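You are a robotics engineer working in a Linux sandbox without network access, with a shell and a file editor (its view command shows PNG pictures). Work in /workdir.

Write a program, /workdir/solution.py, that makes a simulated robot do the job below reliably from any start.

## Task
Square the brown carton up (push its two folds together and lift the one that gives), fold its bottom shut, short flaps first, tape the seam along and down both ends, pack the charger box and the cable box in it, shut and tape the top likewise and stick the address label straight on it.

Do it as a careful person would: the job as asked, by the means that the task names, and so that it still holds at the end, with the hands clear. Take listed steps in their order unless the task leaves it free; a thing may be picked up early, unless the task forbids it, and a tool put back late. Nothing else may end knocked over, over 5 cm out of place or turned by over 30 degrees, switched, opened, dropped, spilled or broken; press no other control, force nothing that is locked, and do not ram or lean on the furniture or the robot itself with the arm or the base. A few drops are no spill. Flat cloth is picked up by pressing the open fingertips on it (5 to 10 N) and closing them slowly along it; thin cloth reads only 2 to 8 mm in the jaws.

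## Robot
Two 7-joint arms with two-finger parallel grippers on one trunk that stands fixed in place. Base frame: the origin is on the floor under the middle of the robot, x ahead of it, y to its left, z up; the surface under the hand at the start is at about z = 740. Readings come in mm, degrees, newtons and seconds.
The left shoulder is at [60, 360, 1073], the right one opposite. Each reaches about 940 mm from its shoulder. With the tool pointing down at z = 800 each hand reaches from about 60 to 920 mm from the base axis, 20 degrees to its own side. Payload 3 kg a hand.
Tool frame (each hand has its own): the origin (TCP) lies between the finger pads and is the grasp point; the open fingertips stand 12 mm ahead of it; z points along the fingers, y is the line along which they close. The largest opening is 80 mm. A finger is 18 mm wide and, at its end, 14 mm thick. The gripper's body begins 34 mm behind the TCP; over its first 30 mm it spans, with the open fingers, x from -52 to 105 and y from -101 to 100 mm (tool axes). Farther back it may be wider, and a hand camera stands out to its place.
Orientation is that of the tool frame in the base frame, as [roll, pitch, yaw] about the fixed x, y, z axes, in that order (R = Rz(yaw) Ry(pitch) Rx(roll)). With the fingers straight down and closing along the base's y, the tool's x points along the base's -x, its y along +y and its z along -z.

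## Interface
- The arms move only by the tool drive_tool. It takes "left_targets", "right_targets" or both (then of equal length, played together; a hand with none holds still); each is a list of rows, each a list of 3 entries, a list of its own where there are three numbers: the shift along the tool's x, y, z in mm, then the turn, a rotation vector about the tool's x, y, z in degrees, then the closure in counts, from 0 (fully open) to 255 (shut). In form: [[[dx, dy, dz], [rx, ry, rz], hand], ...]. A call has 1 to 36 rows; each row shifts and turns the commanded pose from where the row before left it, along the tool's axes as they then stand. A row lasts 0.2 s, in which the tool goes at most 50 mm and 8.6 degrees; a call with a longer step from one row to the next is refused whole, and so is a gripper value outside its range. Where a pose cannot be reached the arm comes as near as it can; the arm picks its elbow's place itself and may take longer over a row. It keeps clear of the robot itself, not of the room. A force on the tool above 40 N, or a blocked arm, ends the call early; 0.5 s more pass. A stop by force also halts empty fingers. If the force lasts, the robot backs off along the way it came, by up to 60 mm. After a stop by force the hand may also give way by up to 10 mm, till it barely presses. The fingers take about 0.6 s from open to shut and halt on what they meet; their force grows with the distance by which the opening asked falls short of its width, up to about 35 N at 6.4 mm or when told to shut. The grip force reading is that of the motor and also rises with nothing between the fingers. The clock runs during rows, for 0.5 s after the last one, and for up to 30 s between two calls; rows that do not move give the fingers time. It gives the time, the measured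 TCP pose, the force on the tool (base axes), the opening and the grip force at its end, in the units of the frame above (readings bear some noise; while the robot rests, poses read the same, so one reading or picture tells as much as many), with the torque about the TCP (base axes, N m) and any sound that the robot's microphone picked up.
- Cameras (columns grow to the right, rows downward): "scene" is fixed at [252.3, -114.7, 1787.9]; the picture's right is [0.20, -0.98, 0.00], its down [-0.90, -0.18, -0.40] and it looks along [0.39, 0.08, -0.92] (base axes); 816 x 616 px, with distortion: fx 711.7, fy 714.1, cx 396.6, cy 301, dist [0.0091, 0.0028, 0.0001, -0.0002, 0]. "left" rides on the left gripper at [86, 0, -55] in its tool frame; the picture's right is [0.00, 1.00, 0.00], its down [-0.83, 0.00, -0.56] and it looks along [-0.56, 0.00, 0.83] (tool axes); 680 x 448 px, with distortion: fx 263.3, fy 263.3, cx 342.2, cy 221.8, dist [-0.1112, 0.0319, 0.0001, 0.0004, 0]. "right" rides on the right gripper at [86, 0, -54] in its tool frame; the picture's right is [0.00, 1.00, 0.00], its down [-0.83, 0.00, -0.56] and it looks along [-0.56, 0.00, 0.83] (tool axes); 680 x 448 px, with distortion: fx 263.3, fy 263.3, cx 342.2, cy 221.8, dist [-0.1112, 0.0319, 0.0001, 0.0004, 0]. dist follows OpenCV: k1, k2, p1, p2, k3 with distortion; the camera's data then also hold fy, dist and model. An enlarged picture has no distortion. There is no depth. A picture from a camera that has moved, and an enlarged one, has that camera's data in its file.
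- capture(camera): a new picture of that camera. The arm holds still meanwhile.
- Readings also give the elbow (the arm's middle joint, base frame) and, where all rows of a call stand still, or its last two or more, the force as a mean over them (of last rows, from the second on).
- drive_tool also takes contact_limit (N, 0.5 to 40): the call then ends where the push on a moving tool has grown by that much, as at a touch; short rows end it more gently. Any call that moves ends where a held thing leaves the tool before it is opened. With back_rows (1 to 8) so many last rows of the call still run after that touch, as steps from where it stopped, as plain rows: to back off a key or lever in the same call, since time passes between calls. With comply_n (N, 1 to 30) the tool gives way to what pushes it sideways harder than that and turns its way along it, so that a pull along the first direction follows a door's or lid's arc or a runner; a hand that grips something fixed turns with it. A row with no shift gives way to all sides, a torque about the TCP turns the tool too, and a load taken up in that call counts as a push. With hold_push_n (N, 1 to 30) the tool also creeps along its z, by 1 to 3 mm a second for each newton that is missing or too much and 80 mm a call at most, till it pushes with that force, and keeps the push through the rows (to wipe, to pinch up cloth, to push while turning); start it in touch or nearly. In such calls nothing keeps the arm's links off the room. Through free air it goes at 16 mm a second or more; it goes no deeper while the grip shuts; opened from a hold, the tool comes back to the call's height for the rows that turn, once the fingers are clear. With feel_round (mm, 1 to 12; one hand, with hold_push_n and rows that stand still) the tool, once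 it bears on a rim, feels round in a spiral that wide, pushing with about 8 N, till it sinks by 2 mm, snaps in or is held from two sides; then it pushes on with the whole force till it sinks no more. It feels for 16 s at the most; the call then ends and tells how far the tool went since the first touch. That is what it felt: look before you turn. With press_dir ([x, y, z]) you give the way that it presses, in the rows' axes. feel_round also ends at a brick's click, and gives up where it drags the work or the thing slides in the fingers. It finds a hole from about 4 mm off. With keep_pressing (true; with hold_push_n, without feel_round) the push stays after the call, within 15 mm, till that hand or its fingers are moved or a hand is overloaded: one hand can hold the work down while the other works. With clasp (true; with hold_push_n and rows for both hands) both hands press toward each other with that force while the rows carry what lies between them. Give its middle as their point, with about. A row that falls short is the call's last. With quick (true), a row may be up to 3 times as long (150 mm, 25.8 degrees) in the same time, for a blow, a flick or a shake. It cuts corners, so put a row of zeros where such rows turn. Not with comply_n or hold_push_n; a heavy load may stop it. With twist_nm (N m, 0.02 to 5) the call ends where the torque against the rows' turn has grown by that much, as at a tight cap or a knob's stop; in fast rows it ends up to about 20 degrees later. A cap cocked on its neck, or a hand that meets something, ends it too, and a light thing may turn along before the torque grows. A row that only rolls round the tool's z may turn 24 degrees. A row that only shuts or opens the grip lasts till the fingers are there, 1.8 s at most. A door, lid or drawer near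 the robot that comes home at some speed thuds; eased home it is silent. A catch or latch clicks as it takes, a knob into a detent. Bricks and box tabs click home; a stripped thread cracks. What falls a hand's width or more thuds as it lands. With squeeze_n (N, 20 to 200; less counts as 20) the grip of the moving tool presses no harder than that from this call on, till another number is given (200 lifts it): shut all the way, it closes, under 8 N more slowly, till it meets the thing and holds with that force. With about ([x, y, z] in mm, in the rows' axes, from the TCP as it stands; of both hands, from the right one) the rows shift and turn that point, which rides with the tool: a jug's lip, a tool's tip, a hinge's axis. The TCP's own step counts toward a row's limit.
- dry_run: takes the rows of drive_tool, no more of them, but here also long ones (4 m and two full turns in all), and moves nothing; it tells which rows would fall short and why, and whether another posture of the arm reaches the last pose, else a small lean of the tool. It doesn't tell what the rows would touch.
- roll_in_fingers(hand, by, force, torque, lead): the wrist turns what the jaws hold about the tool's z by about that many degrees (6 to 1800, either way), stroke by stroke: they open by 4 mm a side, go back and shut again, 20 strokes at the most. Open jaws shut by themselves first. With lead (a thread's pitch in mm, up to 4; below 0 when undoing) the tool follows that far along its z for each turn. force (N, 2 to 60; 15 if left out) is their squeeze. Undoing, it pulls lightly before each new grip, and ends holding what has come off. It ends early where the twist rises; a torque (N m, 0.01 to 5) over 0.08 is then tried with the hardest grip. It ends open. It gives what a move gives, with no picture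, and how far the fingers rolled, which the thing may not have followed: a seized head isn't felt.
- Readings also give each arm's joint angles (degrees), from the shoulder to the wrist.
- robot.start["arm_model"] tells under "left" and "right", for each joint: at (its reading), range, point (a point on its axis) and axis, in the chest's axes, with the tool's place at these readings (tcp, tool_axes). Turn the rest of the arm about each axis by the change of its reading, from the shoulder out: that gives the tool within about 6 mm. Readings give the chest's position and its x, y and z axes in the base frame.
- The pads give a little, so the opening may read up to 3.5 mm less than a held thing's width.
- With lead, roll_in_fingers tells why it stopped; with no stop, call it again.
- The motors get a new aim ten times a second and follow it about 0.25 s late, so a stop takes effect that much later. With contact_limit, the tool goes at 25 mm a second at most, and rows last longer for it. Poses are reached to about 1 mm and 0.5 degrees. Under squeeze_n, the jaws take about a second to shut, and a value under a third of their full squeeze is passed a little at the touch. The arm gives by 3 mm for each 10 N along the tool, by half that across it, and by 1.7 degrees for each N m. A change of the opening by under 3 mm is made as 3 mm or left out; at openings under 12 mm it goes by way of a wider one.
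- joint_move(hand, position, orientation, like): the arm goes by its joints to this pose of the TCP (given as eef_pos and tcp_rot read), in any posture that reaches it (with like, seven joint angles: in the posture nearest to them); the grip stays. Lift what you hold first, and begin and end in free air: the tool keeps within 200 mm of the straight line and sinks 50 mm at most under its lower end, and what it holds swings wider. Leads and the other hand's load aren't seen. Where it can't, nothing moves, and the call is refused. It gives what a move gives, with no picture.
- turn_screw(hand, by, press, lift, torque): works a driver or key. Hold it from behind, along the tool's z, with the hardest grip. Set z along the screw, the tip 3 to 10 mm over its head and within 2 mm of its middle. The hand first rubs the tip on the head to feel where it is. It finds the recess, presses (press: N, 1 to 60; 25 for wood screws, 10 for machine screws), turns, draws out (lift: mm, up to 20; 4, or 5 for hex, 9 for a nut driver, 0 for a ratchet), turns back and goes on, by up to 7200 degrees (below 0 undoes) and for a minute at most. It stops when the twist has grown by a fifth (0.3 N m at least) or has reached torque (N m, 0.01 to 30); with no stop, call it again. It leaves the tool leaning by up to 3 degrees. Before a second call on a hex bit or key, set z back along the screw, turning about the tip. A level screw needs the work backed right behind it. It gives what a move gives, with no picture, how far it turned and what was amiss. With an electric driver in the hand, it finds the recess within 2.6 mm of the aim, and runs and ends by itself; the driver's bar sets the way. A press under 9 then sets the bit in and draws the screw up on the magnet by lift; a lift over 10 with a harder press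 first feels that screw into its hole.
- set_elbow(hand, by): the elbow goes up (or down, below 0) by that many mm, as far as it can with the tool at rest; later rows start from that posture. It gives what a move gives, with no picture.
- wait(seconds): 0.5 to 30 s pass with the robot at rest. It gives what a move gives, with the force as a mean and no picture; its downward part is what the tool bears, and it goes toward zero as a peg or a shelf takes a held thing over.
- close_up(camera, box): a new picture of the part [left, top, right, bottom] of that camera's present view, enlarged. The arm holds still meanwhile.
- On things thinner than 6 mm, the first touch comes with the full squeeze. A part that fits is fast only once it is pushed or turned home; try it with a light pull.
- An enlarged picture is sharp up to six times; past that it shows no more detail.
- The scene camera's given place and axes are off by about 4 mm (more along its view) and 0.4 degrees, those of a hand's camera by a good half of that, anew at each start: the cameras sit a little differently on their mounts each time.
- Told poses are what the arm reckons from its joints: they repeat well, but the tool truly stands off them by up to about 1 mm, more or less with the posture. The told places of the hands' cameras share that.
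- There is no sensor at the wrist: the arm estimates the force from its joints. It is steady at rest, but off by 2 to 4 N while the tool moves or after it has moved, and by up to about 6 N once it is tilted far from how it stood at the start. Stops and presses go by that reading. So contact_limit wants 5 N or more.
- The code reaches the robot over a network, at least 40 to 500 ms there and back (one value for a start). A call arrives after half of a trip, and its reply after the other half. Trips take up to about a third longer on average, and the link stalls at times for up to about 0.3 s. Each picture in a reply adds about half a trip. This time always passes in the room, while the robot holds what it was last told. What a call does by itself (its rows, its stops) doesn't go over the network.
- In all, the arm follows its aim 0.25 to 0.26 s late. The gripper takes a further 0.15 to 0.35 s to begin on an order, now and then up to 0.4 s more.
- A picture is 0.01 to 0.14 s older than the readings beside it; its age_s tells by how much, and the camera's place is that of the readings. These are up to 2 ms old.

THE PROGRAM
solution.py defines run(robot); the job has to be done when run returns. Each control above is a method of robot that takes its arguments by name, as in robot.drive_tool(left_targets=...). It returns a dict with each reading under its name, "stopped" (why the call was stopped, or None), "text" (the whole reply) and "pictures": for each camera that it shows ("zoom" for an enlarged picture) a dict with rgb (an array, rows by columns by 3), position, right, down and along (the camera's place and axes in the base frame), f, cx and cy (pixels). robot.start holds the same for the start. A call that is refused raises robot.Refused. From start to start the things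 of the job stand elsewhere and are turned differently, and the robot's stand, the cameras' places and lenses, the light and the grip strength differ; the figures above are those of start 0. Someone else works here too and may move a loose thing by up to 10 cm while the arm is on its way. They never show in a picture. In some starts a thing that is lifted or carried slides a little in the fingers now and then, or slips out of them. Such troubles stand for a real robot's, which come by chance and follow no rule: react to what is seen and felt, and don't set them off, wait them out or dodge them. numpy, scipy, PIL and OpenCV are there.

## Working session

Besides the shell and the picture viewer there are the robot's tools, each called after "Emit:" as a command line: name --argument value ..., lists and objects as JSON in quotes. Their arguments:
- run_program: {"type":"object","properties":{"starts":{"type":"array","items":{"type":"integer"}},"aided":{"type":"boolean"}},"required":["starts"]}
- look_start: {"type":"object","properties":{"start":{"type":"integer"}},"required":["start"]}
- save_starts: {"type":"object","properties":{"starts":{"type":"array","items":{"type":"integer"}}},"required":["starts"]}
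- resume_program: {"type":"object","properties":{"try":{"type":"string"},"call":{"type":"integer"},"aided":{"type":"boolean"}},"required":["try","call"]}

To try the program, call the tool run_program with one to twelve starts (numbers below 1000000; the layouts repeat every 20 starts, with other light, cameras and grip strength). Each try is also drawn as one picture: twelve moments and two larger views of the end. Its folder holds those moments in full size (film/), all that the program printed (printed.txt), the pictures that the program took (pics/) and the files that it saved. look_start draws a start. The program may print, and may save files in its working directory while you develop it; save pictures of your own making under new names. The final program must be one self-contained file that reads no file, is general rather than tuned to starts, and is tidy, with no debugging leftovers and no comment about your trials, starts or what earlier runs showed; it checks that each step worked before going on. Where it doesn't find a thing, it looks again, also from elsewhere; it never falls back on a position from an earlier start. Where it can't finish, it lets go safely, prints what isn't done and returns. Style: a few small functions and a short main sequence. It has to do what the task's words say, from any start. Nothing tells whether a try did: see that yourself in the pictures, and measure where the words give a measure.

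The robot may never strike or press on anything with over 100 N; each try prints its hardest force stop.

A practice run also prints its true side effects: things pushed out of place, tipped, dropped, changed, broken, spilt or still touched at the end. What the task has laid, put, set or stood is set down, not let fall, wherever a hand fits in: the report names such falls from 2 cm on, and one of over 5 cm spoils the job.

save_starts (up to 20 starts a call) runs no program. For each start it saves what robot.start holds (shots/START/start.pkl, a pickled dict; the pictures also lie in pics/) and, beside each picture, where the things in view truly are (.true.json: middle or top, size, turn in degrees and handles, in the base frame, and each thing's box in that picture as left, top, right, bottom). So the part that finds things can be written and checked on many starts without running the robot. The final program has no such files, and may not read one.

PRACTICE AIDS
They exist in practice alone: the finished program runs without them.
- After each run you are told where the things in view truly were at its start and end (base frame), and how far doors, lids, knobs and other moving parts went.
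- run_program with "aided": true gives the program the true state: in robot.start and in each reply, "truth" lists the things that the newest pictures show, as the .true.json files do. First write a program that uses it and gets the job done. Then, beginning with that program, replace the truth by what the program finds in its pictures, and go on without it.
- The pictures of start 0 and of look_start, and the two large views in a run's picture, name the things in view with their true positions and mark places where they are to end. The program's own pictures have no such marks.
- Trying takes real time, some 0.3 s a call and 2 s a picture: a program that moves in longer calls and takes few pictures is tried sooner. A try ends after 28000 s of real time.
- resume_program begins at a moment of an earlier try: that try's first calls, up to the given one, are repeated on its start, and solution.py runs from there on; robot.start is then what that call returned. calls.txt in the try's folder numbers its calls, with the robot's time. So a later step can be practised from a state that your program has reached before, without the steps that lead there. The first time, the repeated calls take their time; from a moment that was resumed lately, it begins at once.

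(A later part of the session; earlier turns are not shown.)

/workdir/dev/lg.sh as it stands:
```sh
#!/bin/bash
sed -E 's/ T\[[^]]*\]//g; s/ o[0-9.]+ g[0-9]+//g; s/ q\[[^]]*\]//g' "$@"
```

Emit:
run_program --starts '[300,301,302,303,304,305,306,307,308,309]'

```text
start 300: the program ran to its end; ended at 1384 s after 672 calls; force stops 0; side effects: none; picture: runs/068_start300/film.png
truly, at the start (base frame, mm): brown carton middle [668.0, -45.0, 742.0], turned -174.0 degrees; charger box middle [569.0, 279.0, 758.0], turned 1.0 degrees; brown carton inside top [663.0, 0.0, 813.0], turned -174.0 degrees; cable box middle [619.0, 156.0, 753.0], turned -54.0 degrees; address label middle [745.0, 169.0, 815.0], turned -89.0 degrees; label feeder middle [771.0, 170.0, 777.0], turned -89.0 degrees; brown carton back top flap middle [537.0, -145.0, 751.0], turned to 0.0 degrees (shut 90.0, open 0.0); brown carton right top flap middle [507.0, -144.0, 744.0], turned to -0.0 degrees (shut 90.0, open 0.0); brown carton back wall middle [528.0, -59.0, 751.0], turned to 178.0 degrees (shut 90.0, open 0.0); brown carton right wall middle [498.0, -62.0, 744.0], turned to 2.0 degrees (shut 90.0, open 0.0); red tape gun middle [570.0, -416.0, 769.0], turned 28.0 degrees; brown carton front top flap middle [676.0, -131.0, 742.0], turned to 0.0 degrees (shut 90.0, open 0.0); brown carton front bottom flap middle [659.0, 41.0, 742.0], turned to 0.0 degrees (shut 90.0, open 0.0); brown carton left bottom flap middle [689.0, 40.0, 748.0], turned to 0.0 degrees (shut 90.0, open 0.0); brown carton left top flap middle [706.0, -124.0, 748.0], turned to 0.0 degrees (shut 90.0, open 0.0); brown carton back bottom flap middle [520.0, 27.0, 751.0], turned to 0.0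 degrees (shut 90.0, open 0.0)
truly, at the end (base frame, mm): brown carton middle [495.0, -55.0, 792.0], turned -4.0 degrees; address label middle [502.0, -105.0, 845.0], turned -94.0 degrees; brown carton back top flap middle [488.0, -163.0, 843.0], turned to 90.5 degrees (shut 90.0, open 0.0); brown carton back wall middle [485.0, -198.0, 792.0], turned to 90.3 degrees (shut 90.0, open 0.0); brown carton left top flap middle [424.0, -122.0, 837.0], turned to 93.1 degrees (shut 90.0, open 0.0); red tape gun middle [589.0, -397.0, 769.0], turned 31.0 degrees; brown carton right top flap middle [556.0, -132.0, 838.0], turned to 92.5 degrees (shut 90.0, open 0.0); brown carton front top flap middle [493.0, -91.0, 843.0], turned to 90.5 degrees (shut 90.0, open 0.0); brown carton left wall middle [389.0, -119.0, 792.0], turned to 89.7 degrees (shut 90.0, open 0.0); brown carton right wall middle [592.0, -134.0, 792.0], turned to 89.7 degrees (shut 90.0, open 0.0)
truly, parts that move: brown carton back top flap turns from 90 (shut) to 0 (open) degrees: 0 at the start, -54.6 to 91 on the way, 90.5 at the end; brown carton right top flap turns from 90 (shut) to 0 (open) degrees: -0 at the start, -24.8 to 145.6 on the way, 92.5 at the end; brown carton back wall turns from 90 (shut) to 0 (open) degrees: 178 at the start, 45 to 178 on the way, 90.3 at the end; brown carton right wall turns from 90 (shut) to 0 (open) degrees: 2 at the start, 2 to 135 on the way, 89.7 at the end; brown carton front top flap turns from 90 (shut) to 0 (open) degrees: 0 at the start, -56.6 to 90.8 on the way, 90.5 at the end; brown carton front bottom flap turns from 90 (shut) to 0 (open) degrees: 0 at the start, -57.1 to 90.8 on the way, 90.5 at the end; brown carton left bottom flap turns from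 90 (shut) to 0 (open) degrees: 0 at the start, 0 to 151.5 on the way, 89.9 at the end; brown carton left top flap turns from 90 (shut) to 0 (open) degrees: 0 at the start, -25.4 to 160.4 on the way, 93.1 at the end
DONE

start 301: the program ran to its end; ended at 1352 s after 608 calls; force stops 0; side effects: none; picture: runs/068_start301/film.png
truly, at the start (base frame, mm): brown carton middle [629.0, -120.0, 742.0], turned -107.0 degrees; charger box middle [653.0, 102.0, 758.0], turned -41.0 degrees; brown carton inside top [586.0, -107.0, 813.0], turned -107.0 degrees; cable box middle [709.0, 241.0, 753.0], turned -124.0 degrees; address label middle [876.0, 153.0, 815.0], turned -79.0 degrees; brown carton back wall middle [589.0, -254.0, 751.0], turned to 178.0 degrees (shut 90.0, open 0.0); brown carton back top flap middle [671.0, -279.0, 751.0], turned to 0.0 degrees (shut 90.0, open 0.0); brown carton right wall middle [580.0, -283.0, 744.0], turned to 2.0 degrees (shut 90.0, open 0.0); brown carton right top flap middle [659.0, -307.0, 744.0], turned to -0.0 degrees (shut 90.0, open 0.0); brown carton front top flap middle [711.0, -145.0, 742.0], turned to 0.0 degrees (shut 90.0, open 0.0); brown carton left wall middle [637.0, -91.0, 748.0], turned to 2.0 degrees (shut 90.0, open 0.0); brown carton back bottom flap middle [506.0, -229.0, 751.0], turned to 0.0 degrees (shut 90.0, open 0.0); brown carton left top flap middle [716.0, -115.0, 748.0], turned to 0.0 degrees (shut 90.0, open 0.0); brown carton right bottom flap middle [501.0, -259.0, 744.0], turned to -0.0 degrees (shut 90.0, open 0.0); brown carton front bottom flap middle [546.0, -95.0, 742.0], turned to 0.0 degrees (shut 90.0, open 0.0); brown carton left bottom flap middle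 [558.0, -68.0, 748.0], turned to 0.0 degrees (shut 90.0, open 0.0)
truly, at the end (base frame, mm): brown carton middle [529.0, 42.0, 792.0], turned -9.0 degrees; address label middle [876.0, 153.0, 815.0], turned -79.0 degrees; red tape gun middle [540.0, -371.0, 789.0], turned 175.0 degrees; brown carton back top flap middle [516.0, -72.0, 864.0], turned to 53.2 degrees (shut 90.0, open 0.0); brown carton front top flap middle [525.0, 15.0, 866.0], turned to 50.6 degrees (shut 90.0, open 0.0); brown carton back wall middle [511.0, -100.0, 792.0], turned to 91.7 degrees (shut 90.0, open 0.0); brown carton left top flap middle [455.0, -18.0, 839.0], turned to 90.2 degrees (shut 90.0, open 0.0)
truly, parts that move: brown carton back wall turns from 90 (shut) to 0 (open) degrees: 178 at the start, 45 to 178 on the way, 91.7 at the end; brown carton back top flap turns from 90 (shut) to 0 (open) degrees: 0 at the start, -51.6 to 90.4 on the way, 53.2 at the end; brown carton right wall turns from 90 (shut) to 0 (open) degrees: 2 at the start, 2 to 135 on the way, 88.3 at the end; brown carton right top flap turns from 90 (shut) to 0 (open) degrees: -0 at the start, -24.4 to 149.2 on the way, 88.2 at the end; brown carton front top flap turns from 90 (shut) to 0 (open) degrees: 0 at the start, -57.8 to 87.8 on the way, 50.6 at the end; brown carton left wall turns from 90 (shut) to 0 (open) degrees: 2 at the start, 2 to 135 on the way, 88.3 at the end; brown carton back bottom flap turns from 90 (shut) to 0 (open) degrees: 0 at the start, -55.7 to 90.5 on the way, 90 at the end; brown carton left top flap turns from 90 (shut) to 0 (open) degrees: 0 at the start, -24.9 to 156.4 on the way, 90.2 at the end
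recover_only: the tape gun is not in the jaws
recover_only: the fingers do not get round the tape gun
recover_only: the fingers do not get round the tape gun
recover_only: the fingers do not get round the tape gun
recover_only: the fingers do not get round the tape gun
recover_only: the fingers do not get round the tape gun

start 302: the program ran to its end; ended at 1582 s after 749 calls; force stops 0; side effects: none; picture: runs/068_start302/film.png
truly, at the start (base frame, mm): brown carton middle [507.0, -219.0, 742.0], turned -149.0 degrees; charger box middle [693.0, -116.0, 758.0], turned -159.0 degrees; brown carton inside top [484.0, -181.0, 813.0], turned -149.0 degrees; cable box middle [649.0, 62.0, 753.0], turned 147.0 degrees; address label middle [775.0, 77.0, 815.0], turned -97.0 degrees; brown carton front top flap middle [552.0, -293.0, 742.0], turned to 0.0 degrees (shut 90.0, open 0.0); brown carton left top flap middle [576.0, -274.0, 748.0], turned to 0.0 degrees (shut 90.0, open 0.0); brown carton back top flap middle [432.0, -366.0, 751.0], turned to 0.0 degrees (shut 90.0, open 0.0); label feeder middle [801.0, 74.0, 777.0], turned -97.0 degrees; brown carton left wall middle [533.0, -204.0, 748.0], turned to 2.0 degrees (shut 90.0, open 0.0); brown carton back wall middle [388.0, -292.0, 751.0], turned to 178.0 degrees (shut 90.0, open 0.0); red tape gun middle [667.0, -616.0, 769.0], turned 21.0 degrees; brown carton left bottom flap middle [490.0, -133.0, 748.0], turned to 0.0 degrees (shut 90.0, open 0.0); brown carton front bottom flap middle [462.0, -146.0, 742.0], turned to 0.0 degrees (shut 90.0, open 0.0); brown carton back bottom flap middle [343.0, -218.0, 751.0], turned to 0.0 degrees (shut 90.0, open 0.0); leaflet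 middle [882.0, -258.0, 873.0], turned -99.0 degrees
truly, at the end (base frame, mm): brown carton middle [487.0, 159.0, 792.0], turned -1.0 degrees; cable box middle [486.0, 100.0, 792.0], turned 2.0 degrees; address label middle [775.0, 77.0, 815.0], turned -97.0 degrees; brown carton front top flap middle [486.0, 131.0, 866.0], turned to 50.9 degrees (shut 90.0, open 0.0); brown carton left top flap middle [422.0, 89.0, 840.0], turned to 88.2 degrees (shut 90.0, open 0.0); brown carton back top flap middle [489.0, 44.0, 864.0], turned to 53.3 degrees (shut 90.0, open 0.0); brown carton right top flap middle [554.0, 85.0, 840.0], turned to 88.5 degrees (shut 90.0, open 0.0); brown carton left wall middle [386.0, 88.0, 792.0], turned to 88.2 degrees (shut 90.0, open 0.0); brown carton right wall middle [590.0, 86.0, 792.0], turned to 88.2 degrees (shut 90.0, open 0.0)
truly, parts that move: brown carton front top flap turns from 90 (shut) to 0 (open) degrees: 0 at the start, -55.7 to 87.5 on the way, 50.9 at the end; brown carton left top flap turns from 90 (shut) to 0 (open) degrees: 0 at the start, -24.3 to 151.7 on the way, 88.2 at the end; brown carton back top flap turns from 90 (shut) to 0 (open) degrees: 0 at the start, -52.4 to 90.5 on the way, 53.3 at the end; brown carton left wall turns from 90 (shut) to 0 (open) degrees: 2 at the start, 2 to 135 on the way, 88.2 at the end; brown carton back wall turns from 90 (shut) to 0 (open) degrees: 178 at the start, 45 to 178 on the way, 91.8 at the end; brown carton left bottom flap turns from 90 (shut) to 0 (open) degrees: 0 at the start, 0 to 155.1 on the way, 89.7 at the end; brown carton front bottom flap turns from 90 (shut) to 0 (open) degrees: 0 at the start, -61.3 to 90.4 on the way, 90 at the end; brown carton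 back bottom flap turns from 90 (shut) to 0 (open) degrees: 0 at the start, -63.3 to 90.6 on the way, 90 at the end
pack_box: the "charger" thing is no longer where it was
shut_and_tape: stopped in row 12 (right hand): the held thing left the tool; the commanded pose is now the measured one
shut_and_tape: the fingers do not get round the tape gun
shut_and_tape: the fingers do not get round the tape gun
shut_and_tape: the fingers do not get round the tape gun
shut_and_tape: the fingers do not get round the tape gun
shut_and_tape: the fingers do not get round the tape gun
GAVE UP shutting and taping the top

start 303: the program ran to its end; ended at 2318 s after 1029 calls; force stops 1, the hardest at 40 N; side effects: none; picture: runs/068_start303/film.png
truly, at the start (base frame, mm): brown carton middle [657.0, -209.0, 742.0], turned -108.0 degrees; charger box middle [616.0, 23.0, 758.0], turned 47.0 degrees; brown carton inside top [614.0, -195.0, 813.0], turned -108.0 degrees; cable box middle [456.0, 166.0, 753.0], turned 154.0 degrees; address label middle [795.0, 62.0, 815.0], turned -104.0 degrees; brown carton back bottom flap middle [531.0, -314.0, 751.0], turned to 0.0 degrees (shut 90.0, open 0.0); brown carton front bottom flap middle [575.0, -181.0, 742.0], turned to 0.0 degrees (shut 90.0, open 0.0); brown carton right bottom flap middle [525.0, -344.0, 744.0], turned to -0.0 degrees (shut 90.0, open 0.0); brown carton left bottom flap middle [588.0, -154.0, 748.0], turned to 0.0 degrees (shut 90.0, open 0.0); label feeder middle [820.0, 56.0, 777.0], turned -104.0 degrees; brown carton back wall middle [613.0, -341.0, 751.0], turned to 178.0 degrees (shut 90.0, open 0.0); brown carton right wall middle [603.0, -370.0, 744.0], turned to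 2.0 degrees (shut 90.0, open 0.0); brown carton left wall middle [666.0, -180.0, 748.0], turned to 2.0 degrees (shut 90.0, open 0.0); brown carton back top flap middle [695.0, -368.0, 751.0], turned to 0.0 degrees (shut 90.0, open 0.0); brown carton right top flap middle [682.0, -396.0, 744.0], turned to -0.0 degrees (shut 90.0, open 0.0); brown carton front top flap middle [739.0, -236.0, 742.0], turned to 0.0 degrees (shut 90.0, open 0.0)
truly, at the end (base frame, mm): brown carton middle [501.0, -52.0, 792.0], turned -3.0 degrees; address label middle [516.0, -104.0, 847.0], turned -94.0 degrees; brown carton back top flap middle [501.0, -160.0, 844.0], turned to 89.2 degrees (shut 90.0, open 0.0); brown carton back wall middle [499.0, -196.0, 794.0], turned to 92.4 degrees (shut 90.0, open 0.0); brown carton left top flap middle [434.0, -119.0, 840.0], turned to 89.9 degrees (shut 90.0, open 0.0); brown carton right top flap middle [566.0, -128.0, 840.0], turned to 89.6 degrees (shut 90.0, open 0.0); brown carton front top flap middle [499.0, -87.0, 844.0], turned to 89.5 degrees (shut 90.0, open 0.0); brown carton left wall middle [398.0, -119.0, 793.0], turned to 87.6 degrees (shut 90.0, open 0.0); brown carton right wall middle [602.0, -129.0, 793.0], turned to 87.6 degrees (shut 90.0, open 0.0)
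truly, parts that move: brown carton back bottom flap turns from 90 (shut) to 0 (open) degrees: 0 at the start, -55.6 to 90.5 on the way, 89.5 at the end; brown carton front bottom flap turns from 90 (shut) to 0 (open) degrees: 0 at the start, -62.4 to 90.4 on the way, 90 at the end; brown carton right bottom flap turns from 90 (shut) to 0 (open) degrees: -0 at the start, -0 to 156.4 on the way, 89.7 at the end; brown carton left bottom flap turns from 90 (shut) to 0 (open) degrees: 0 at the start, 0 to 154.8 on the way, 89.7 at the end; brown carton back wall turns from 90 (shut) to 0 (open) degrees: 178 at the start, 45 to 178 on the way, 92.4 at the end; brown carton right wall turns from 90 (shut) to 0 (open) degrees: 2 at the start, 2 to 135 on the way, 87.6 at the end; brown carton left wall turns from 90 (shut) to 0 (open) degrees: 2 at the start, 2 to 135 on the way, 87.6 at the end; brown carton back top flap turns from 90 (shut) to 0 (open) degrees: 0 at the start, -52.4 to 90.4 on the way, 89.2 at the end
park_box: the fingers do not get round the charger box
shut_and_tape: the tape gun has slipped in the jaws
shut_and_tape: the tape gun has slipped in the jaws
stick_label: stopped in row 16 (left hand): the held thing left the tool; the commanded pose is now the measured one
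stick_label: nothing of the kind "label" is to be seen
stick_label: nothing of the kind "label" is to be seen
stick_label: nothing of the kind "label" is to be seen
stick_label: nothing of the kind "label" is to be seen
stick_label: nothing of the kind "label" is to be seen
GAVE UP sticking the label on

start 304: the program ran to its end; ended at 1508 s after 714 calls; force stops 0; side effects: none; picture: runs/068_start304/film.png
truly, at the start (base frame, mm): brown carton middle [517.0, -236.0, 742.0], turned -34.0 degrees; charger box middle [738.0, -102.0, 758.0], turned -131.0 degrees; brown carton inside top [493.0, -274.0, 813.0], turned -34.0 degrees; cable box middle [573.0, 122.0, 753.0], turned -129.0 degrees; address label middle [810.0, 75.0, 815.0], turned -72.0 degrees; brown carton back bottom flap middle [586.0, -386.0, 751.0], turned to 0.0 degrees (shut 90.0, open 0.0); brown carton back wall middle [634.0, -314.0, 751.0], turned to 178.0 degrees (shut 90.0, open 0.0); brown carton right bottom flap middle [614.0, -399.0, 744.0], turned to -0.0 degrees (shut 90.0, open 0.0); brown carton front bottom flap middle [470.0, -308.0, 742.0], turned to 0.0 degrees (shut 90.0, open 0.0); brown carton left bottom flap middle [447.0, -289.0, 748.0], turned to 0.0 degrees (shut 90.0, open 0.0); brown carton left wall middle [492.0, -220.0, 748.0], turned to 2.0 degrees (shut 90.0, open 0.0); brown carton back top flap middle [682.0, -242.0, 751.0], turned to 0.0 degrees (shut 90.0, open 0.0); brown carton front top flap middle [565.0, -164.0, 742.0], turned to 0.0 degrees (shut 90.0, open 0.0); brown carton left top flap middle [538.0, -151.0, 748.0], turned to 0.0 degrees (shut 90.0, open 0.0); red tape gun middle [579.0, -603.0, 769.0], turned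 37.0 degrees; label feeder middle [834.0, 83.0, 777.0], turned -72.0 degrees
truly, at the end (base frame, mm): brown carton middle [495.0, -57.0, 792.0], turned -5.0 degrees; address label middle [502.0, -109.0, 845.0], turned -96.0 degrees; brown carton back top flap middle [488.0, -165.0, 843.0], turned to 90.3 degrees (shut 90.0, open 0.0); brown carton back wall middle [485.0, -201.0, 792.0], turned to 91.2 degrees (shut 90.0, open 0.0); brown carton left top flap middle [424.0, -122.0, 839.0], turned to 90.0 degrees (shut 90.0, open 0.0); brown carton right top flap middle [556.0, -136.0, 839.0], turned to 90.0 degrees (shut 90.0, open 0.0); brown carton front top flap middle [492.0, -93.0, 843.0], turned to 90.3 degrees (shut 90.0, open 0.0); brown carton left wall middle [388.0, -119.0, 792.0], turned to 88.7 degrees (shut 90.0, open 0.0); red tape gun middle [589.0, -582.0, 769.0], turned 40.0 degrees; brown carton right wall middle [591.0, -139.0, 792.0], turned to 88.8 degrees (shut 90.0, open 0.0)
truly, parts that move: brown carton back bottom flap turns from 90 (shut) to 0 (open) degrees: 0 at the start, -60.6 to 90.8 on the way, 90 at the end; brown carton back wall turns from 90 (shut) to 0 (open) degrees: 178 at the start, 45 to 178 on the way, 91.2 at the end; brown carton right bottom flap turns from 90 (shut) to 0 (open) degrees: -0 at the start, -0 to 160.9 on the way, 89.7 at the end; brown carton front bottom flap turns from 90 (shut) to 0 (open) degrees: 0 at the start, -66.9 to 90.6 on the way, 90 at the end; brown carton left bottom flap turns from 90 (shut) to 0 (open) degrees: 0 at the start, 0 to 150.7 on the way, 89.7 at the end; brown carton left wall turns from 90 (shut) to 0 (open) degrees: 2 at the start, 2 to 135 on the way, 88.7 at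 the end; brown carton back top flap turns from 90 (shut) to 0 (open) degrees: 0 at the start, -52.2 to 90.7 on the way, 90.3 at the end; brown carton front top flap turns from 90 (shut) to 0 (open) degrees: 0 at the start, -58.2 to 90.5 on the way, 90.3 at the end
recover_only: the tape gun is not in the jaws
DONE

start 305: the program ran to its end; ended at 1541 s after 636 calls; force stops 0; side effects: none; picture: runs/068_start305/film.png
truly, at the start (base frame, mm): brown carton middle [612.0, -93.0, 742.0], turned -103.0 degrees; charger box middle [717.0, 146.0, 758.0], turned 157.0 degrees; brown carton inside top [568.0, -83.0, 813.0], turned -103.0 degrees; cable box middle [605.0, 235.0, 753.0], turned -81.0 degrees; address label middle [857.0, 233.0, 815.0], turned -69.0 degrees; brown carton back bottom flap middle [496.0, -210.0, 751.0], turned to 0.0 degrees (shut 90.0, open 0.0); brown carton back wall middle [580.0, -229.0, 751.0], turned to 178.0 degrees (shut 90.0, open 0.0); brown carton right bottom flap middle [493.0, -240.0, 744.0], turned to -0.0 degrees (shut 90.0, open 0.0); brown carton right wall middle [573.0, -259.0, 744.0], turned to 2.0 degrees (shut 90.0, open 0.0); brown carton front bottom flap middle [528.0, -73.0, 742.0], turned to 0.0 degrees (shut 90.0, open 0.0); brown carton left bottom flap middle [538.0, -45.0, 748.0], turned to 0.0 degrees (shut 90.0, open 0.0); brown carton back top flap middle [664.0, -248.0, 751.0], turned to 0.0 degrees (shut 90.0, open 0.0); brown carton left wall middle [619.0, -63.0, 748.0], turned to 2.0 degrees (shut 90.0, open 0.0); brown carton right top flap middle [654.0, -277.0, 744.0], turned to -0.0 degrees (shut 90.0, open 0.0); brown carton front top flap middle [696.0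, -112.0, 742.0], turned to 0.0 degrees (shut 90.0, open 0.0); brown carton left top flap middle [699.0, -82.0, 748.0], turned to 0.0 degrees (shut 90.0, open 0.0)
truly, at the end (base frame, mm): brown carton middle [493.0, -59.0, 792.0], turned -5.0 degrees; address label middle [498.0, -109.0, 845.0], turned -94.0 degrees; brown carton back top flap middle [489.0, -167.0, 843.0], turned to 90.2 degrees (shut 90.0, open 0.0); brown carton back wall middle [486.0, -202.0, 792.0], turned to 92.0 degrees (shut 90.0, open 0.0); brown carton left top flap middle [424.0, -124.0, 839.0], turned to 90.0 degrees (shut 90.0, open 0.0); brown carton right top flap middle [556.0, -137.0, 839.0], turned to 90.0 degrees (shut 90.0, open 0.0); brown carton front top flap middle [490.0, -94.0, 843.0], turned to 90.3 degrees (shut 90.0, open 0.0); brown carton left wall middle [388.0, -122.0, 792.0], turned to 88.0 degrees (shut 90.0, open 0.0); brown carton right wall middle [591.0, -139.0, 792.0], turned to 88.0 degrees (shut 90.0, open 0.0)
truly, parts that move: brown carton back bottom flap turns from 90 (shut) to 0 (open) degrees: 0 at the start, -58.6 to 90.6 on the way, 90 at the end; brown carton back wall turns from 90 (shut) to 0 (open) degrees: 178 at the start, 45 to 178 on the way, 92 at the end; brown carton right bottom flap turns from 90 (shut) to 0 (open) degrees: -0 at the start, -0 to 154.5 on the way, 89.7 at the end; brown carton right wall turns from 90 (shut) to 0 (open) degrees: 2 at the start, 2 to 135 on the way, 88 at the end; brown carton front bottom flap turns from 90 (shut) to 0 (open) degrees: 0 at the start, -59.4 to 90.5 on the way, 90 at the end; brown carton left bottom flap turns from 90 (shut) to 0 (open) degrees: 0 at the start, 0 to 154.4 on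 the way, 89.7 at the end; brown carton back top flap turns from 90 (shut) to 0 (open) degrees: 0 at the start, -55.5 to 90.6 on the way, 90.2 at the end; brown carton left wall turns from 90 (shut) to 0 (open) degrees: 2 at the start, 2 to 135 on the way, 88 at the end
DONE

start 306: the program ran to its end; ended at 1398 s after 612 calls; force stops 0; side effects: none; picture: runs/068_start306/film.png
truly, at the start (base frame, mm): brown carton middle [508.0, -193.0, 742.0], turned 154.0 degrees; charger box middle [702.0, -45.0, 758.0], turned 81.0 degrees; brown carton inside top [528.0, -153.0, 813.0], turned 154.0 degrees; cable box middle [649.0, 147.0, 753.0], turned -76.0 degrees; address label middle [798.0, 145.0, 815.0], turned -70.0 degrees; brown carton left top flap middle [500.0, -281.0, 748.0], turned to 0.0 degrees (shut 90.0, open 0.0); brown carton front top flap middle [471.0, -271.0, 742.0], turned to 0.0 degrees (shut 90.0, open 0.0); brown carton left wall middle [536.0, -206.0, 748.0], turned to 2.0 degrees (shut 90.0, open 0.0); brown carton left bottom flap middle [571.0, -132.0, 748.0], turned to 0.0 degrees (shut 90.0, open 0.0); brown carton back top flap middle [345.0, -211.0, 751.0], turned to 0.0 degrees (shut 90.0, open 0.0); brown carton front bottom flap middle [546.0, -115.0, 742.0], turned to 0.0 degrees (shut 90.0, open 0.0); red tape gun middle [634.0, -572.0, 769.0], turned 10.0 degrees; brown carton back wall middle [382.0, -133.0, 751.0], turned to 178.0 degrees (shut 90.0, open 0.0); label feeder middle [823.0, 154.0, 777.0], turned -70.0 degrees; brown carton back bottom flap middle [420.0, -55.0, 751.0], turned to 0.0 degrees (shut 90.0, open 0.0); brown carton right bottom flap middle [391.0, -46.0, 744.0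], turned to -0.0 degrees (shut 90.0, open 0.0)
truly, at the end (base frame, mm): brown carton middle [527.0, 39.0, 792.0], turned -8.0 degrees; address label middle [798.0, 145.0, 815.0], turned -70.0 degrees; red tape gun middle [641.0, -427.0, 789.0], turned 151.0 degrees; brown carton back top flap middle [516.0, -76.0, 864.0], turned to 53.2 degrees (shut 90.0, open 0.0); brown carton front top flap middle [523.0, 11.0, 866.0], turned to 50.6 degrees (shut 90.0, open 0.0); brown carton back wall middle [512.0, -104.0, 792.0], turned to 91.9 degrees (shut 90.0, open 0.0)
truly, parts that move: brown carton left top flap turns from 90 (shut) to 0 (open) degrees: 0 at the start, -26.2 to 157.3 on the way, 90.8 at the end; brown carton front top flap turns from 90 (shut) to 0 (open) degrees: 0 at the start, -60 to 87.9 on the way, 50.6 at the end; brown carton left wall turns from 90 (shut) to 0 (open) degrees: 2 at the start, 2 to 135 on the way, 88.1 at the end; brown carton left bottom flap turns from 90 (shut) to 0 (open) degrees: 0 at the start, 0 to 156.4 on the way, 89.7 at the end; brown carton back top flap turns from 90 (shut) to 0 (open) degrees: 0 at the start, -53 to 90.4 on the way, 53.2 at the end; brown carton front bottom flap turns from 90 (shut) to 0 (open) degrees: 0 at the start, -61.1 to 90.2 on the way, 90 at the end; brown carton back wall turns from 90 (shut) to 0 (open) degrees: 178 at the start, 45 to 178 on the way, 91.9 at the end; brown carton back bottom flap turns from 90 (shut) to 0 (open) degrees: 0 at the start, -58.9 to 90.5 on the way, 90 at the end
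recover_only: the fingers do not get round the tape gun
recover_only: the fingers do not get round the tape gun
recover_only: the fingers do not get round the tape gun
recover_only: the fingers do not get round the tape gun
recover_only: the fingers do not get round the tape gun
recover_only: the fingers do not get round the tape gun

start 307: the program ran to its end; ended at 1996 s after 901 calls; force stops 0; side effects: none; picture: runs/068_start307/film.png
truly, at the start (base frame, mm): brown carton middle [620.0, -263.0, 742.0], turned -101.0 degrees; charger box middle [544.0, -63.0, 758.0], turned 44.0 degrees; brown carton inside top [576.0, -255.0, 813.0], turned -101.0 degrees; cable box middle [656.0, 88.0, 753.0], turned 119.0 degrees; address label middle [804.0, 49.0, 815.0], turned -93.0 degrees; brown carton back bottom flap middle [508.0, -383.0, 751.0], turned to 0.0 degrees (shut 90.0, open 0.0); brown carton front bottom flap middle [535.0, -246.0, 742.0], turned to 0.0 degrees (shut 90.0, open 0.0); brown carton left bottom flap middle [545.0, -218.0, 748.0], turned to 0.0 degrees (shut 90.0, open 0.0); brown carton right bottom flap middle [506.0, -414.0, 744.0], turned to -0.0 degrees (shut 90.0, open 0.0); brown carton back wall middle [592.0, -400.0, 751.0], turned to 178.0 degrees (shut 90.0, open 0.0); brown carton left wall middle [626.0, -234.0, 748.0], turned to 2.0 degrees (shut 90.0, open 0.0); label feeder middle [830.0, 47.0, 777.0], turned -93.0 degrees; brown carton right wall middle [587.0, -430.0, 744.0], turned to 2.0 degrees (shut 90.0, open 0.0); brown carton back top flap middle [677.0, -417.0, 751.0], turned to 0.0 degrees (shut 90.0, open 0.0); brown carton left top flap middle [707.0, -250.0, 748.0], turned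 to 0.0 degrees (shut 90.0, open 0.0); brown carton front top flap middle [705.0, -280.0, 742.0], turned to 0.0 degrees (shut 90.0, open 0.0)
truly, at the end (base frame, mm): brown carton middle [493.0, -59.0, 792.0], turned -5.0 degrees; address label middle [502.0, -110.0, 845.0], turned -95.0 degrees; brown carton back top flap middle [488.0, -167.0, 843.0], turned to 90.2 degrees (shut 90.0, open 0.0); brown carton back wall middle [485.0, -203.0, 792.0], turned to 91.9 degrees (shut 90.0, open 0.0); brown carton left top flap middle [423.0, -124.0, 839.0], turned to 90.0 degrees (shut 90.0, open 0.0); brown carton right top flap middle [555.0, -138.0, 839.0], turned to 90.0 degrees (shut 90.0, open 0.0); brown carton front top flap middle [490.0, -95.0, 843.0], turned to 90.3 degrees (shut 90.0, open 0.0); brown carton left wall middle [388.0, -122.0, 792.0], turned to 88.1 degrees (shut 90.0, open 0.0); brown carton right wall middle [590.0, -140.0, 792.0], turned to 88.1 degrees (shut 90.0, open 0.0); brown carton back bottom flap middle [488.0, -167.0, 742.0], turned to 90.0 degrees (shut 90.0, open 0.0)
truly, parts that move: brown carton back bottom flap turns from 90 (shut) to 0 (open) degrees: 0 at the start, -62.1 to 90.7 on the way, 90 at the end; brown carton front bottom flap turns from 90 (shut) to 0 (open) degrees: 0 at the start, -58.4 to 90.5 on the way, 90.1 at the end; brown carton left bottom flap turns from 90 (shut) to 0 (open) degrees: 0 at the start, 0 to 153.3 on the way, 89.7 at the end; brown carton right bottom flap turns from 90 (shut) to 0 (open) degrees: -0 at the start, -0 to 155.1 on the way, 89.7 at the end; brown carton back wall turns from 90 (shut) to 0 (open) degrees: 178 at the start, 45 to 178 on the way, 91.9 at the end; brown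 carton left wall turns from 90 (shut) to 0 (open) degrees: 2 at the start, 2 to 135 on the way, 88.1 at the end; brown carton right wall turns from 90 (shut) to 0 (open) degrees: 2 at the start, 2 to 135 on the way, 88.1 at the end; brown carton back top flap turns from 90 (shut) to 0 (open) degrees: 0 at the start, -54.9 to 90.7 on the way, 90.2 at the end
shut_and_tape: stopped in row 16 (right hand): the held thing left the tool; the commanded pose is now the measured one
recover_only: the tape gun is not in the jaws
recover_only: the fingers do not get round the tape gun
shut_and_tape: the tape does not cover the seam and both ends
shut_and_tape: stopped in row 10 (right hand): the held thing left the tool; the commanded pose is now the measured one
DONE

start 308: the program ran to its end; ended at 1614 s after 732 calls; force stops 0; side effects: none; picture: runs/068_start308/film.png
truly, at the start (base frame, mm): brown carton middle [704.0, -132.0, 742.0], turned -79.0 degrees; charger box middle [671.0, 39.0, 758.0], turned -14.0 degrees; brown carton inside top [660.0, -141.0, 813.0], turned -79.0 degrees; cable box middle [580.0, 174.0, 753.0], turned 94.0 degrees; address label middle [802.0, 161.0, 815.0], turned -90.0 degrees; label feeder middle [828.0, 161.0, 777.0], turned -90.0 degrees; brown carton back bottom flap middle [647.0, -286.0, 751.0], turned to 0.0 degrees (shut 90.0, open 0.0); brown carton right bottom flap middle [656.0, -315.0, 744.0], turned to -0.0 degrees (shut 90.0, open 0.0); brown carton front bottom flap middle [619.0, -149.0, 742.0], turned to 0.0 degrees (shut 90.0, open 0.0); brown carton left bottom flap middle [617.0, -119.0, 748.0], turned to 0.0 degrees (shut 90.0, open 0.0); brown carton back wall middle [731.0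, -269.0, 751.0], turned to 178.0 degrees (shut 90.0, open 0.0); red tape gun middle [639.0, -507.0, 769.0], turned 30.0 degrees; brown carton right wall middle [737.0, -299.0, 744.0], turned to 2.0 degrees (shut 90.0, open 0.0); brown carton left wall middle [698.0, -102.0, 748.0], turned to 2.0 degrees (shut 90.0, open 0.0)
truly, at the end (base frame, mm): brown carton middle [497.0, -56.0, 792.0], turned -6.0 degrees; address label middle [500.0, -108.0, 845.0], turned -95.0 degrees; brown carton back top flap middle [490.0, -164.0, 843.0], turned to 90.3 degrees (shut 90.0, open 0.0); brown carton back wall middle [486.0, -200.0, 792.0], turned to 91.7 degrees (shut 90.0, open 0.0); brown carton left top flap middle [426.0, -120.0, 839.0], turned to 90.0 degrees (shut 90.0, open 0.0); brown carton right top flap middle [557.0, -136.0, 839.0], turned to 90.0 degrees (shut 90.0, open 0.0); brown carton front top flap middle [493.0, -92.0, 843.0], turned to 90.3 degrees (shut 90.0, open 0.0); brown carton left wall middle [390.0, -118.0, 792.0], turned to 88.3 degrees (shut 90.0, open 0.0); red tape gun middle [652.0, -490.0, 769.0], turned 35.0 degrees; brown carton right wall middle [593.0, -139.0, 792.0], turned to 88.3 degrees (shut 90.0, open 0.0)
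truly, parts that move: brown carton back bottom flap turns from 90 (shut) to 0 (open) degrees: 0 at the start, -59.2 to 90.6 on the way, 90 at the end; brown carton right bottom flap turns from 90 (shut) to 0 (open) degrees: -0 at the start, -0 to 156.5 on the way, 89.7 at the end; brown carton front bottom flap turns from 90 (shut) to 0 (open) degrees: 0 at the start, -60.4 to 90.4 on the way, 90 at the end; brown carton left bottom flap turns from 90 (shut) to 0 (open) degrees: 0 at the start, 0 to 154.5 on the way, 89.7 at the end; brown carton back wall turns from 90 (shut) to 0 (open) degrees: 178 at the start, 45 to 178 on the way, 91.7 at the end; brown carton right wall turns from 90 (shut) to 0 (open) degrees: 2 at the start, 2 to 135 on the way, 88.3 at the end; brown carton left wall turns from 90 (shut) to 0 (open) degrees: 2 at the start, 2 to 135 on the way, 88.3 at the end; brown carton left top flap turns from 90 (shut) to 0 (open) degrees: 0 at the start, -24.8 to 153.2 on the way, 90 at the end
DONE

start 309: the program ran to its end; ended at 1661 s after 742 calls; force stops 0; side effects: none; picture: runs/068_start309/film.png
truly, at the start (base frame, mm): brown carton middle [564.0, -154.0, 742.0], turned -123.0 degrees; charger box middle [603.0, 125.0, 758.0], turned 133.0 degrees; brown carton inside top [527.0, -130.0, 813.0], turned -123.0 degrees; cable box middle [490.0, 240.0, 753.0], turned -102.0 degrees; address label middle [748.0, 83.0, 815.0], turned -93.0 degrees; brown carton left top flap middle [650.0, -173.0, 748.0], turned to 0.0 degrees (shut 90.0, open 0.0); brown carton front top flap middle [637.0, -200.0, 742.0], turned to 0.0 degrees (shut 90.0, open 0.0); brown carton left wall middle [581.0, -128.0, 748.0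], turned to 2.0 degrees (shut 90.0, open 0.0); brown carton back top flap middle [562.0, -318.0, 751.0], turned to 0.0 degrees (shut 90.0, open 0.0); brown carton back wall middle [489.0, -271.0, 751.0], turned to 178.0 degrees (shut 90.0, open 0.0); brown carton right top flap middle [542.0, -341.0, 744.0], turned to -0.0 degrees (shut 90.0, open 0.0); brown carton left bottom flap middle [511.0, -84.0, 748.0], turned to 0.0 degrees (shut 90.0, open 0.0); brown carton right wall middle [473.0, -297.0, 744.0], turned to 2.0 degrees (shut 90.0, open 0.0); brown carton front bottom flap middle [492.0, -107.0, 742.0], turned to 0.0 degrees (shut 90.0, open 0.0); label feeder middle [774.0, 82.0, 777.0], turned -93.0 degrees; brown carton back bottom flap middle [416.0, -225.0, 751.0], turned to 0.0 degrees (shut 90.0, open 0.0)
truly, at the end (base frame, mm): brown carton middle [489.0, -58.0, 792.0], turned -2.0 degrees; address label middle [502.0, -109.0, 845.0], turned -92.0 degrees; brown carton back top flap middle [492.0, -166.0, 843.0], turned to 90.3 degrees (shut 90.0, open 0.0); brown carton back wall middle [490.0, -202.0, 792.0], turned to 92.7 degrees (shut 90.0, open 0.0); brown carton left top flap middle [424.0, -126.0, 839.0], turned to 90.0 degrees (shut 90.0, open 0.0); brown carton right top flap middle [556.0, -134.0, 839.0], turned to 90.0 degrees (shut 90.0, open 0.0); brown carton front top flap middle [488.0, -94.0, 843.0], turned to 90.3 degrees (shut 90.0, open 0.0); brown carton left wall middle [388.0, -126.0, 792.0], turned to 87.3 degrees (shut 90.0, open 0.0); brown carton right wall middle [591.0, -134.0, 792.0], turned to 87.3 degrees (shut 90.0, open 0.0); red tape gun middle [670.0, -468.0, 769.0], turned 16.0 degrees
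truly, parts that move: brown carton left top flap turns from 90 (shut) to 0 (open) degrees: 0 at the start, -25 to 153.2 on the way, 90 at the end; brown carton front top flap turns from 90 (shut) to 0 (open) degrees: 0 at the start, -53.9 to 90.4 on the way, 90.3 at the end; brown carton left wall turns from 90 (shut) to 0 (open) degrees: 2 at the start, 2 to 135 on the way, 87.3 at the end; brown carton back top flap turns from 90 (shut) to 0 (open) degrees: 0 at the start, -57.4 to 90.4 on the way, 90.3 at the end; brown carton back wall turns from 90 (shut) to 0 (open) degrees: 178 at the start, 45 to 178 on the way, 92.7 at the end; brown carton right top flap turns from 90 (shut) to 0 (open) degrees: -0 at the start, -24.5 to 153.7 on the way, 90 at the end; brown carton left bottom flap turns from 90 (shut) to 0 (open) degrees: 0 at the start, 0 to 155.2 on the way, 89.7 at the end; brown carton right wall turns from 90 (shut) to 0 (open) degrees: 2 at the start, 2 to 135 on the way, 87.3 at the end
park_box: the fingers do not get round the charger box
park_box: stopped in row 6 (left hand): the held thing left the tool; the commanded pose is now the measured one
DONE
```

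```bash
cd /workdir/dev; for s in 300 301 302 303 304 305 306 307 308 309; do echo "--- $s"; ./lg.sh ../runs/068_start$s/log.txt | sed -n '/== 14/,/== 16/p' | grep -E '^@.*(charger|cable)|DROP|HITCH|inside' | sed -E 's/ t[0-9]+ l//; s/ iou.*//' | tr '\n' ';' | cut -c1-900; echo; done
```

```text
--- 300
  inside charger -> False;@265 charger 427,243,1,0;@267 charger 427,242,0,0;DROP 136.71596526267157;  inside charger -> False;@289 charger 457,211,-151,90;@291 charger 457,210,-151,90;  inside charger -> True;  inside cable -> False;@309 cable 551,246,179,0;@311 cable 551,245,179,0;DROP 139.8106954134999;  inside cable -> False;@331 cable 527,211,-135,0;@333 cable 527,211,-135,0;  inside cable -> True;

--- 301
  inside charger -> False;@252 charger 426,244,-0,0;@254 charger 426,244,0,0;DROP 179.09266787600473;  inside charger -> False;@275 charger 448,137,175,0;@295 charger 447,137,176,0;  inside charger -> True;  inside cable -> False;@313 cable 549,245,-180,0;@315 cable 550,245,180,0;DROP 134.61807164446537;  inside cable -> False;@335 cable 527,88,177,0;@337 cable 527,87,178,0;  inside cable -> True;

--- 302
  inside charger -> False;@248 charger 549,247,179,0;@250 charger 549,247,179,0;HITCH ['pack_box:694', 'pick_box:605', 'confirm:1351'] the "charger" thing is no longer where it was;  inside charger -> False;@265 charger 527,162,180,0;@285 charger 528,162,180,0;DROP 161.7338812740286;  inside charger -> False;@305 charger 523,96,179,0;@307 charger 524,96,179,0;  inside charger -> True;  inside cable -> False;@325 cable 423,247,1,0;@327 cable 424,247,1,0;DROP 135.74997515055253;  inside cable -> False;@347 cable 449,86,176,0;@349 cable 450,87,176,0;  inside cable -> True;

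--- 303
  inside charger -> False;@366 charger 551,245,-180,0;@368 charger 551,245,-180,0;DROP 161.88784484809264;  inside charger -> False;@389 charger 526,144,176,0;@409 charger 526,146,176,0;  inside charger -> True;  inside cable -> False;@427 cable 425,244,-0,0;@429 cable 426,244,-0,0;DROP 188.7273045182253;  inside cable -> False;@449 cable 439,170,177,0;@451 cable 438,172,177,0;  inside cable -> True;

--- 304
  inside charger -> False;@252 charger 550,245,179,0;@254 charger 551,245,179,0;DROP 115.9649473229485;  inside charger -> False;@275 charger 522,106,173,0;@296 charger 521,106,174,0;  inside charger -> True;  inside cable -> False;@314 cable 421,245,0,0;@316 cable 421,245,0,0;DROP 180.5611766688146;  inside cable -> False;@336 cable 443,124,177,0;@338 cable 443,124,177,0;  inside cable -> True;

--- 305
  inside charger -> False;@249 charger 553,244,-180,0;@251 charger 553,244,-179,0;DROP 127.84747523354051;  inside charger -> False;@272 charger 520,101,174,0;@292 charger 519,102,175,0;  inside charger -> True;  inside cable -> False;@310 cable 426,244,0,0;@312 cable 426,244,0,0;DROP 115.78093777899508;  inside cable -> False;@332 cable 452,86,177,0;@334 cable 452,87,177,0;  inside cable -> True;

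--- 306
  inside charger -> False;@255 charger 549,244,179,0;@257 charger 548,244,179,0;DROP 143.4365152242354;  inside charger -> False;@278 charger 527,133,174,0;@299 charger 526,133,175,0;  inside charger -> True;  inside cable -> False;@317 cable 422,245,-0,0;@319 cable 422,245,-0,0;DROP 150.30389930669787;  inside cable -> False;@340 cable 437,153,176,0;@342 cable 436,152,176,0;  inside cable -> True;

--- 307
  inside charger -> False;@313 charger 552,245,-180,0;@315 charger 553,245,180,0;DROP 126.32786501048729;  inside charger -> False;@336 charger 534,125,-178,0;@356 charger 535,125,-178,0;  inside charger -> True;  inside cable -> False;@374 cable 429,246,0,0;@376 cable 429,246,0,0;DROP 164.5370828397191;  inside cable -> False;@396 cable 445,137,178,0;@398 cable 446,138,178,0;  inside cable -> True;

--- 308
  inside charger -> False;@249 charger 552,244,-180,0;@251 charger 551,244,-180,0;DROP 160.19218679644888;  inside charger -> False;@272 charger 527,145,176,0;@292 charger 527,147,176,0;  inside charger -> True;  inside cable -> False;@310 cable 429,244,1,0;@312 cable 428,244,0,0;DROP 188.16247877529688;  inside cable -> False;@332 cable 444,168,172,0;@334 cable 443,169,172,0;  inside cable -> True;

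--- 309
  inside charger -> False;@265 charger 552,246,-0,0;@267 charger 551,246,-0,0;DROP 169.96890323710278;  inside charger -> False;@288 charger 528,142,173,0;@308 charger 528,147,172,0;  inside charger -> True;  inside cable -> False;@326 cable 427,246,-0,0;@328 cable 426,246,-0,0;DROP 185.2503666967587;  inside cable -> False;@349 cable 434,191,178,0;@351 cable 434,193,178,0;  inside cable -> True;
```

```bash
cd /workdir/dev; for s in 301 302 304 306 307; do echo "--- $s"; ./lg.sh ../runs/068_start$s/log.txt | sed -n '/== 18/,$p' | grep -E '^@.*gun|DROP|HITCH|FELL|RECOV|lower right -> [1-9]' | sed -E 's/ t[0-9]+ r gun//; s/ iou.*//; s/HITCH \[[^]]*\]/H/' | tr '\n' ';' | cut -c1-1500; echo; done
```

```text
--- 301
@407 653,-475,9,0;DROP back 1.32;FELL [] t 999;@432 343,-142,-174,0;@447 342,-145,-174,0;@458 548,-407,-84,0;@468 549,-406,1,0;@470 549,-406,1,0;RECOVERED True [] t 1115;@511 654,-470,10,0;DROP out 1.47;FELL [] t 1228;@535 393,-328,163,90;@537 418,-333,175,90;H the tape gun is not in the jaws;@549 489,-370,177,90;@551 493,-363,175,90;  lower right -> 12.6;H the fingers do not get round the tape gun;@561 494,-371,177,90;@563 498,-363,175,90;  lower right -> 11.7;H the fingers do not get round the tape gun;@573 495,-371,177,90;@575 500,-363,175,90;  lower right -> 13.3;H the fingers do not get round the tape gun;@585 496,-371,177,90;@587 499,-364,175,90;  lower right -> 12.8;H the fingers do not get round the tape gun;@597 495,-371,177,90;@599 499,-363,175,90;  lower right -> 13.4;H the fingers do not get round the tape gun;RECOVERED False [] t 1351;

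--- 302
@422 673,-612,24,0;DROP out 2.75;FELL [] t 958;@445 603,-223,-178,90;@459 603,-223,176,90;@470 621,-355,176,0;@472 621,-354,176,0;@481 584,-412,176,0;@491 544,-408,87,0;@501 544,-408,1,0;@503 544,-408,1,0;RECOVERED True [] t 1102;@544 671,-609,25,0;DROP out 1.57;FELL [] t 1208;@567 390,-326,163,90;@569 413,-331,175,90;@580 639,-353,167,0;@582 640,-353,167,0;@591 584,-418,167,0;@601 545,-407,78,0;@611 545,-407,1,0;@613 545,-407,1,0;RECOVERED True [] t 1325;@644 671,-608,26,0;H stopped in row 12 (right hand): the held thing left the tool; the commanded pose is now the measured one;@666 706,-75,-156,90;@680 704,-88,-152,90;  lower right -> 13.9;H the fingers do not get round the tape gun;@690 708,-75,-156,90;@695 702,-90,-152,90;  lower right -> 12.0;H the fingers do not get round the tape gun;@705 706,-75,-156,90;@710 701,-89,-152,90;  lower right -> 10.5;H the fingers do not get round the tape gun;@720 716,-70,-156,90;@725 712,-85,-152,90;  lower right -> 13.0;H the fingers do not get round the tape gun;@736 717,-71,-155,90;@741 715,-83,-152,90;  lower right -> 14.6;H the fingers do not get round the tape gun;

--- 304
@410 585,-593,39,0;DROP out 0.5;FELL [] t 929;@434 345,-492,-172,0;@436 523,-450,11,90;@438 544,-445,11,90;@449 569,-481,-10,90;@451 570,-492,-16,90;H the tape gun is not in the jaws;@463 519,-458,9,180;@465 519,-459,9,180;@475 545,-407,-1,180;@489 525,-370,0,0;RECOVERED True [] t 1068;@521 585,-589,39,0;DROP out 1.73;FELL [] t 1154;@544 435,-330,164,90;@546 456,-334,174,90;@557 659,-347,172,0;@559 660,-346,171,0;@569 585,-414,172,0;@579 544,-406,83,0;@589 543,-407,1,0;@591 544,-407,1,0;RECOVERED True [] t 1266;@622 584,-587,40,0;

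--- 306
@414 646,-570,13,0;DROP back 1.97;FELL [] t 1050;@439 342,-307,174,90;@441 339,-306,175,90;@452 612,-353,162,0;@454 613,-353,161,0;@463 582,-421,162,0;@473 540,-411,73,0;@483 542,-409,1,0;@485 543,-409,1,0;RECOVERED True [] t 1172;@517 645,-568,14,0;DROP out 1.34;FELL [] t 1272;@541 567,-390,153,90;@543 569,-384,151,90;  lower right -> 11.0;H the fingers do not get round the tape gun;@553 573,-393,153,90;@555 571,-385,152,90;  lower right -> 12.0;H the fingers do not get round the tape gun;@565 576,-394,153,90;@567 577,-388,152,90;  lower right -> 11.3;H the fingers do not get round the tape gun;@577 589,-401,153,90;@579 586,-393,151,90;  lower right -> 10.2;H the fingers do not get round the tape gun;@589 599,-407,153,90;@591 596,-399,151,90;  lower right -> 8.5;H the fingers do not get round the tape gun;@601 611,-413,153,90;@603 607,-404,151,90;  lower right -> 13.2;H the fingers do not get round the tape gun;RECOVERED False [] t 1398;

--- 307
@471 714,-613,4,0;DROP out 2.07;FELL [] t 1114;@495 535,-320,169,90;@497 545,-319,175,90;H the tape gun is not in the jaws;@509 622,-356,177,90;@511 620,-350,176,90;  lower right -> 13.0;H the fingers do not get round the tape gun;@521 622,-356,177,90;@523 614,-349,176,90;@534 609,-354,160,0;@536 610,-354,160,0;@546 582,-422,160,0;@556 544,-408,71,0;@566 544,-408,1,0;@568 543,-408,1,0;RECOVERED True [] t 1281;@599 714,-610,5,0;DROP back 2.66;FELL [] t 1375;@623 488,-467,-13,0;@625 488,-466,-14,0;@635 546,-408,1,0;@637 545,-408,1,0;RECOVERED True [] t 1425;@668 714,-608,5,0;H the tape does not cover the seam and both ends;@734 725,-606,6,0;H stopped in row 10 (right hand): the held thing left the tool; the commanded pose is now the measured one;@780 502,-14,99,90;@797 629,-316,-25,90;@799 648,-332,-29,90;@811 494,-443,-42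,0;@813 493,-443,-42,0;@823 545,-407,1,0;@825 545,-407,1,0;
```

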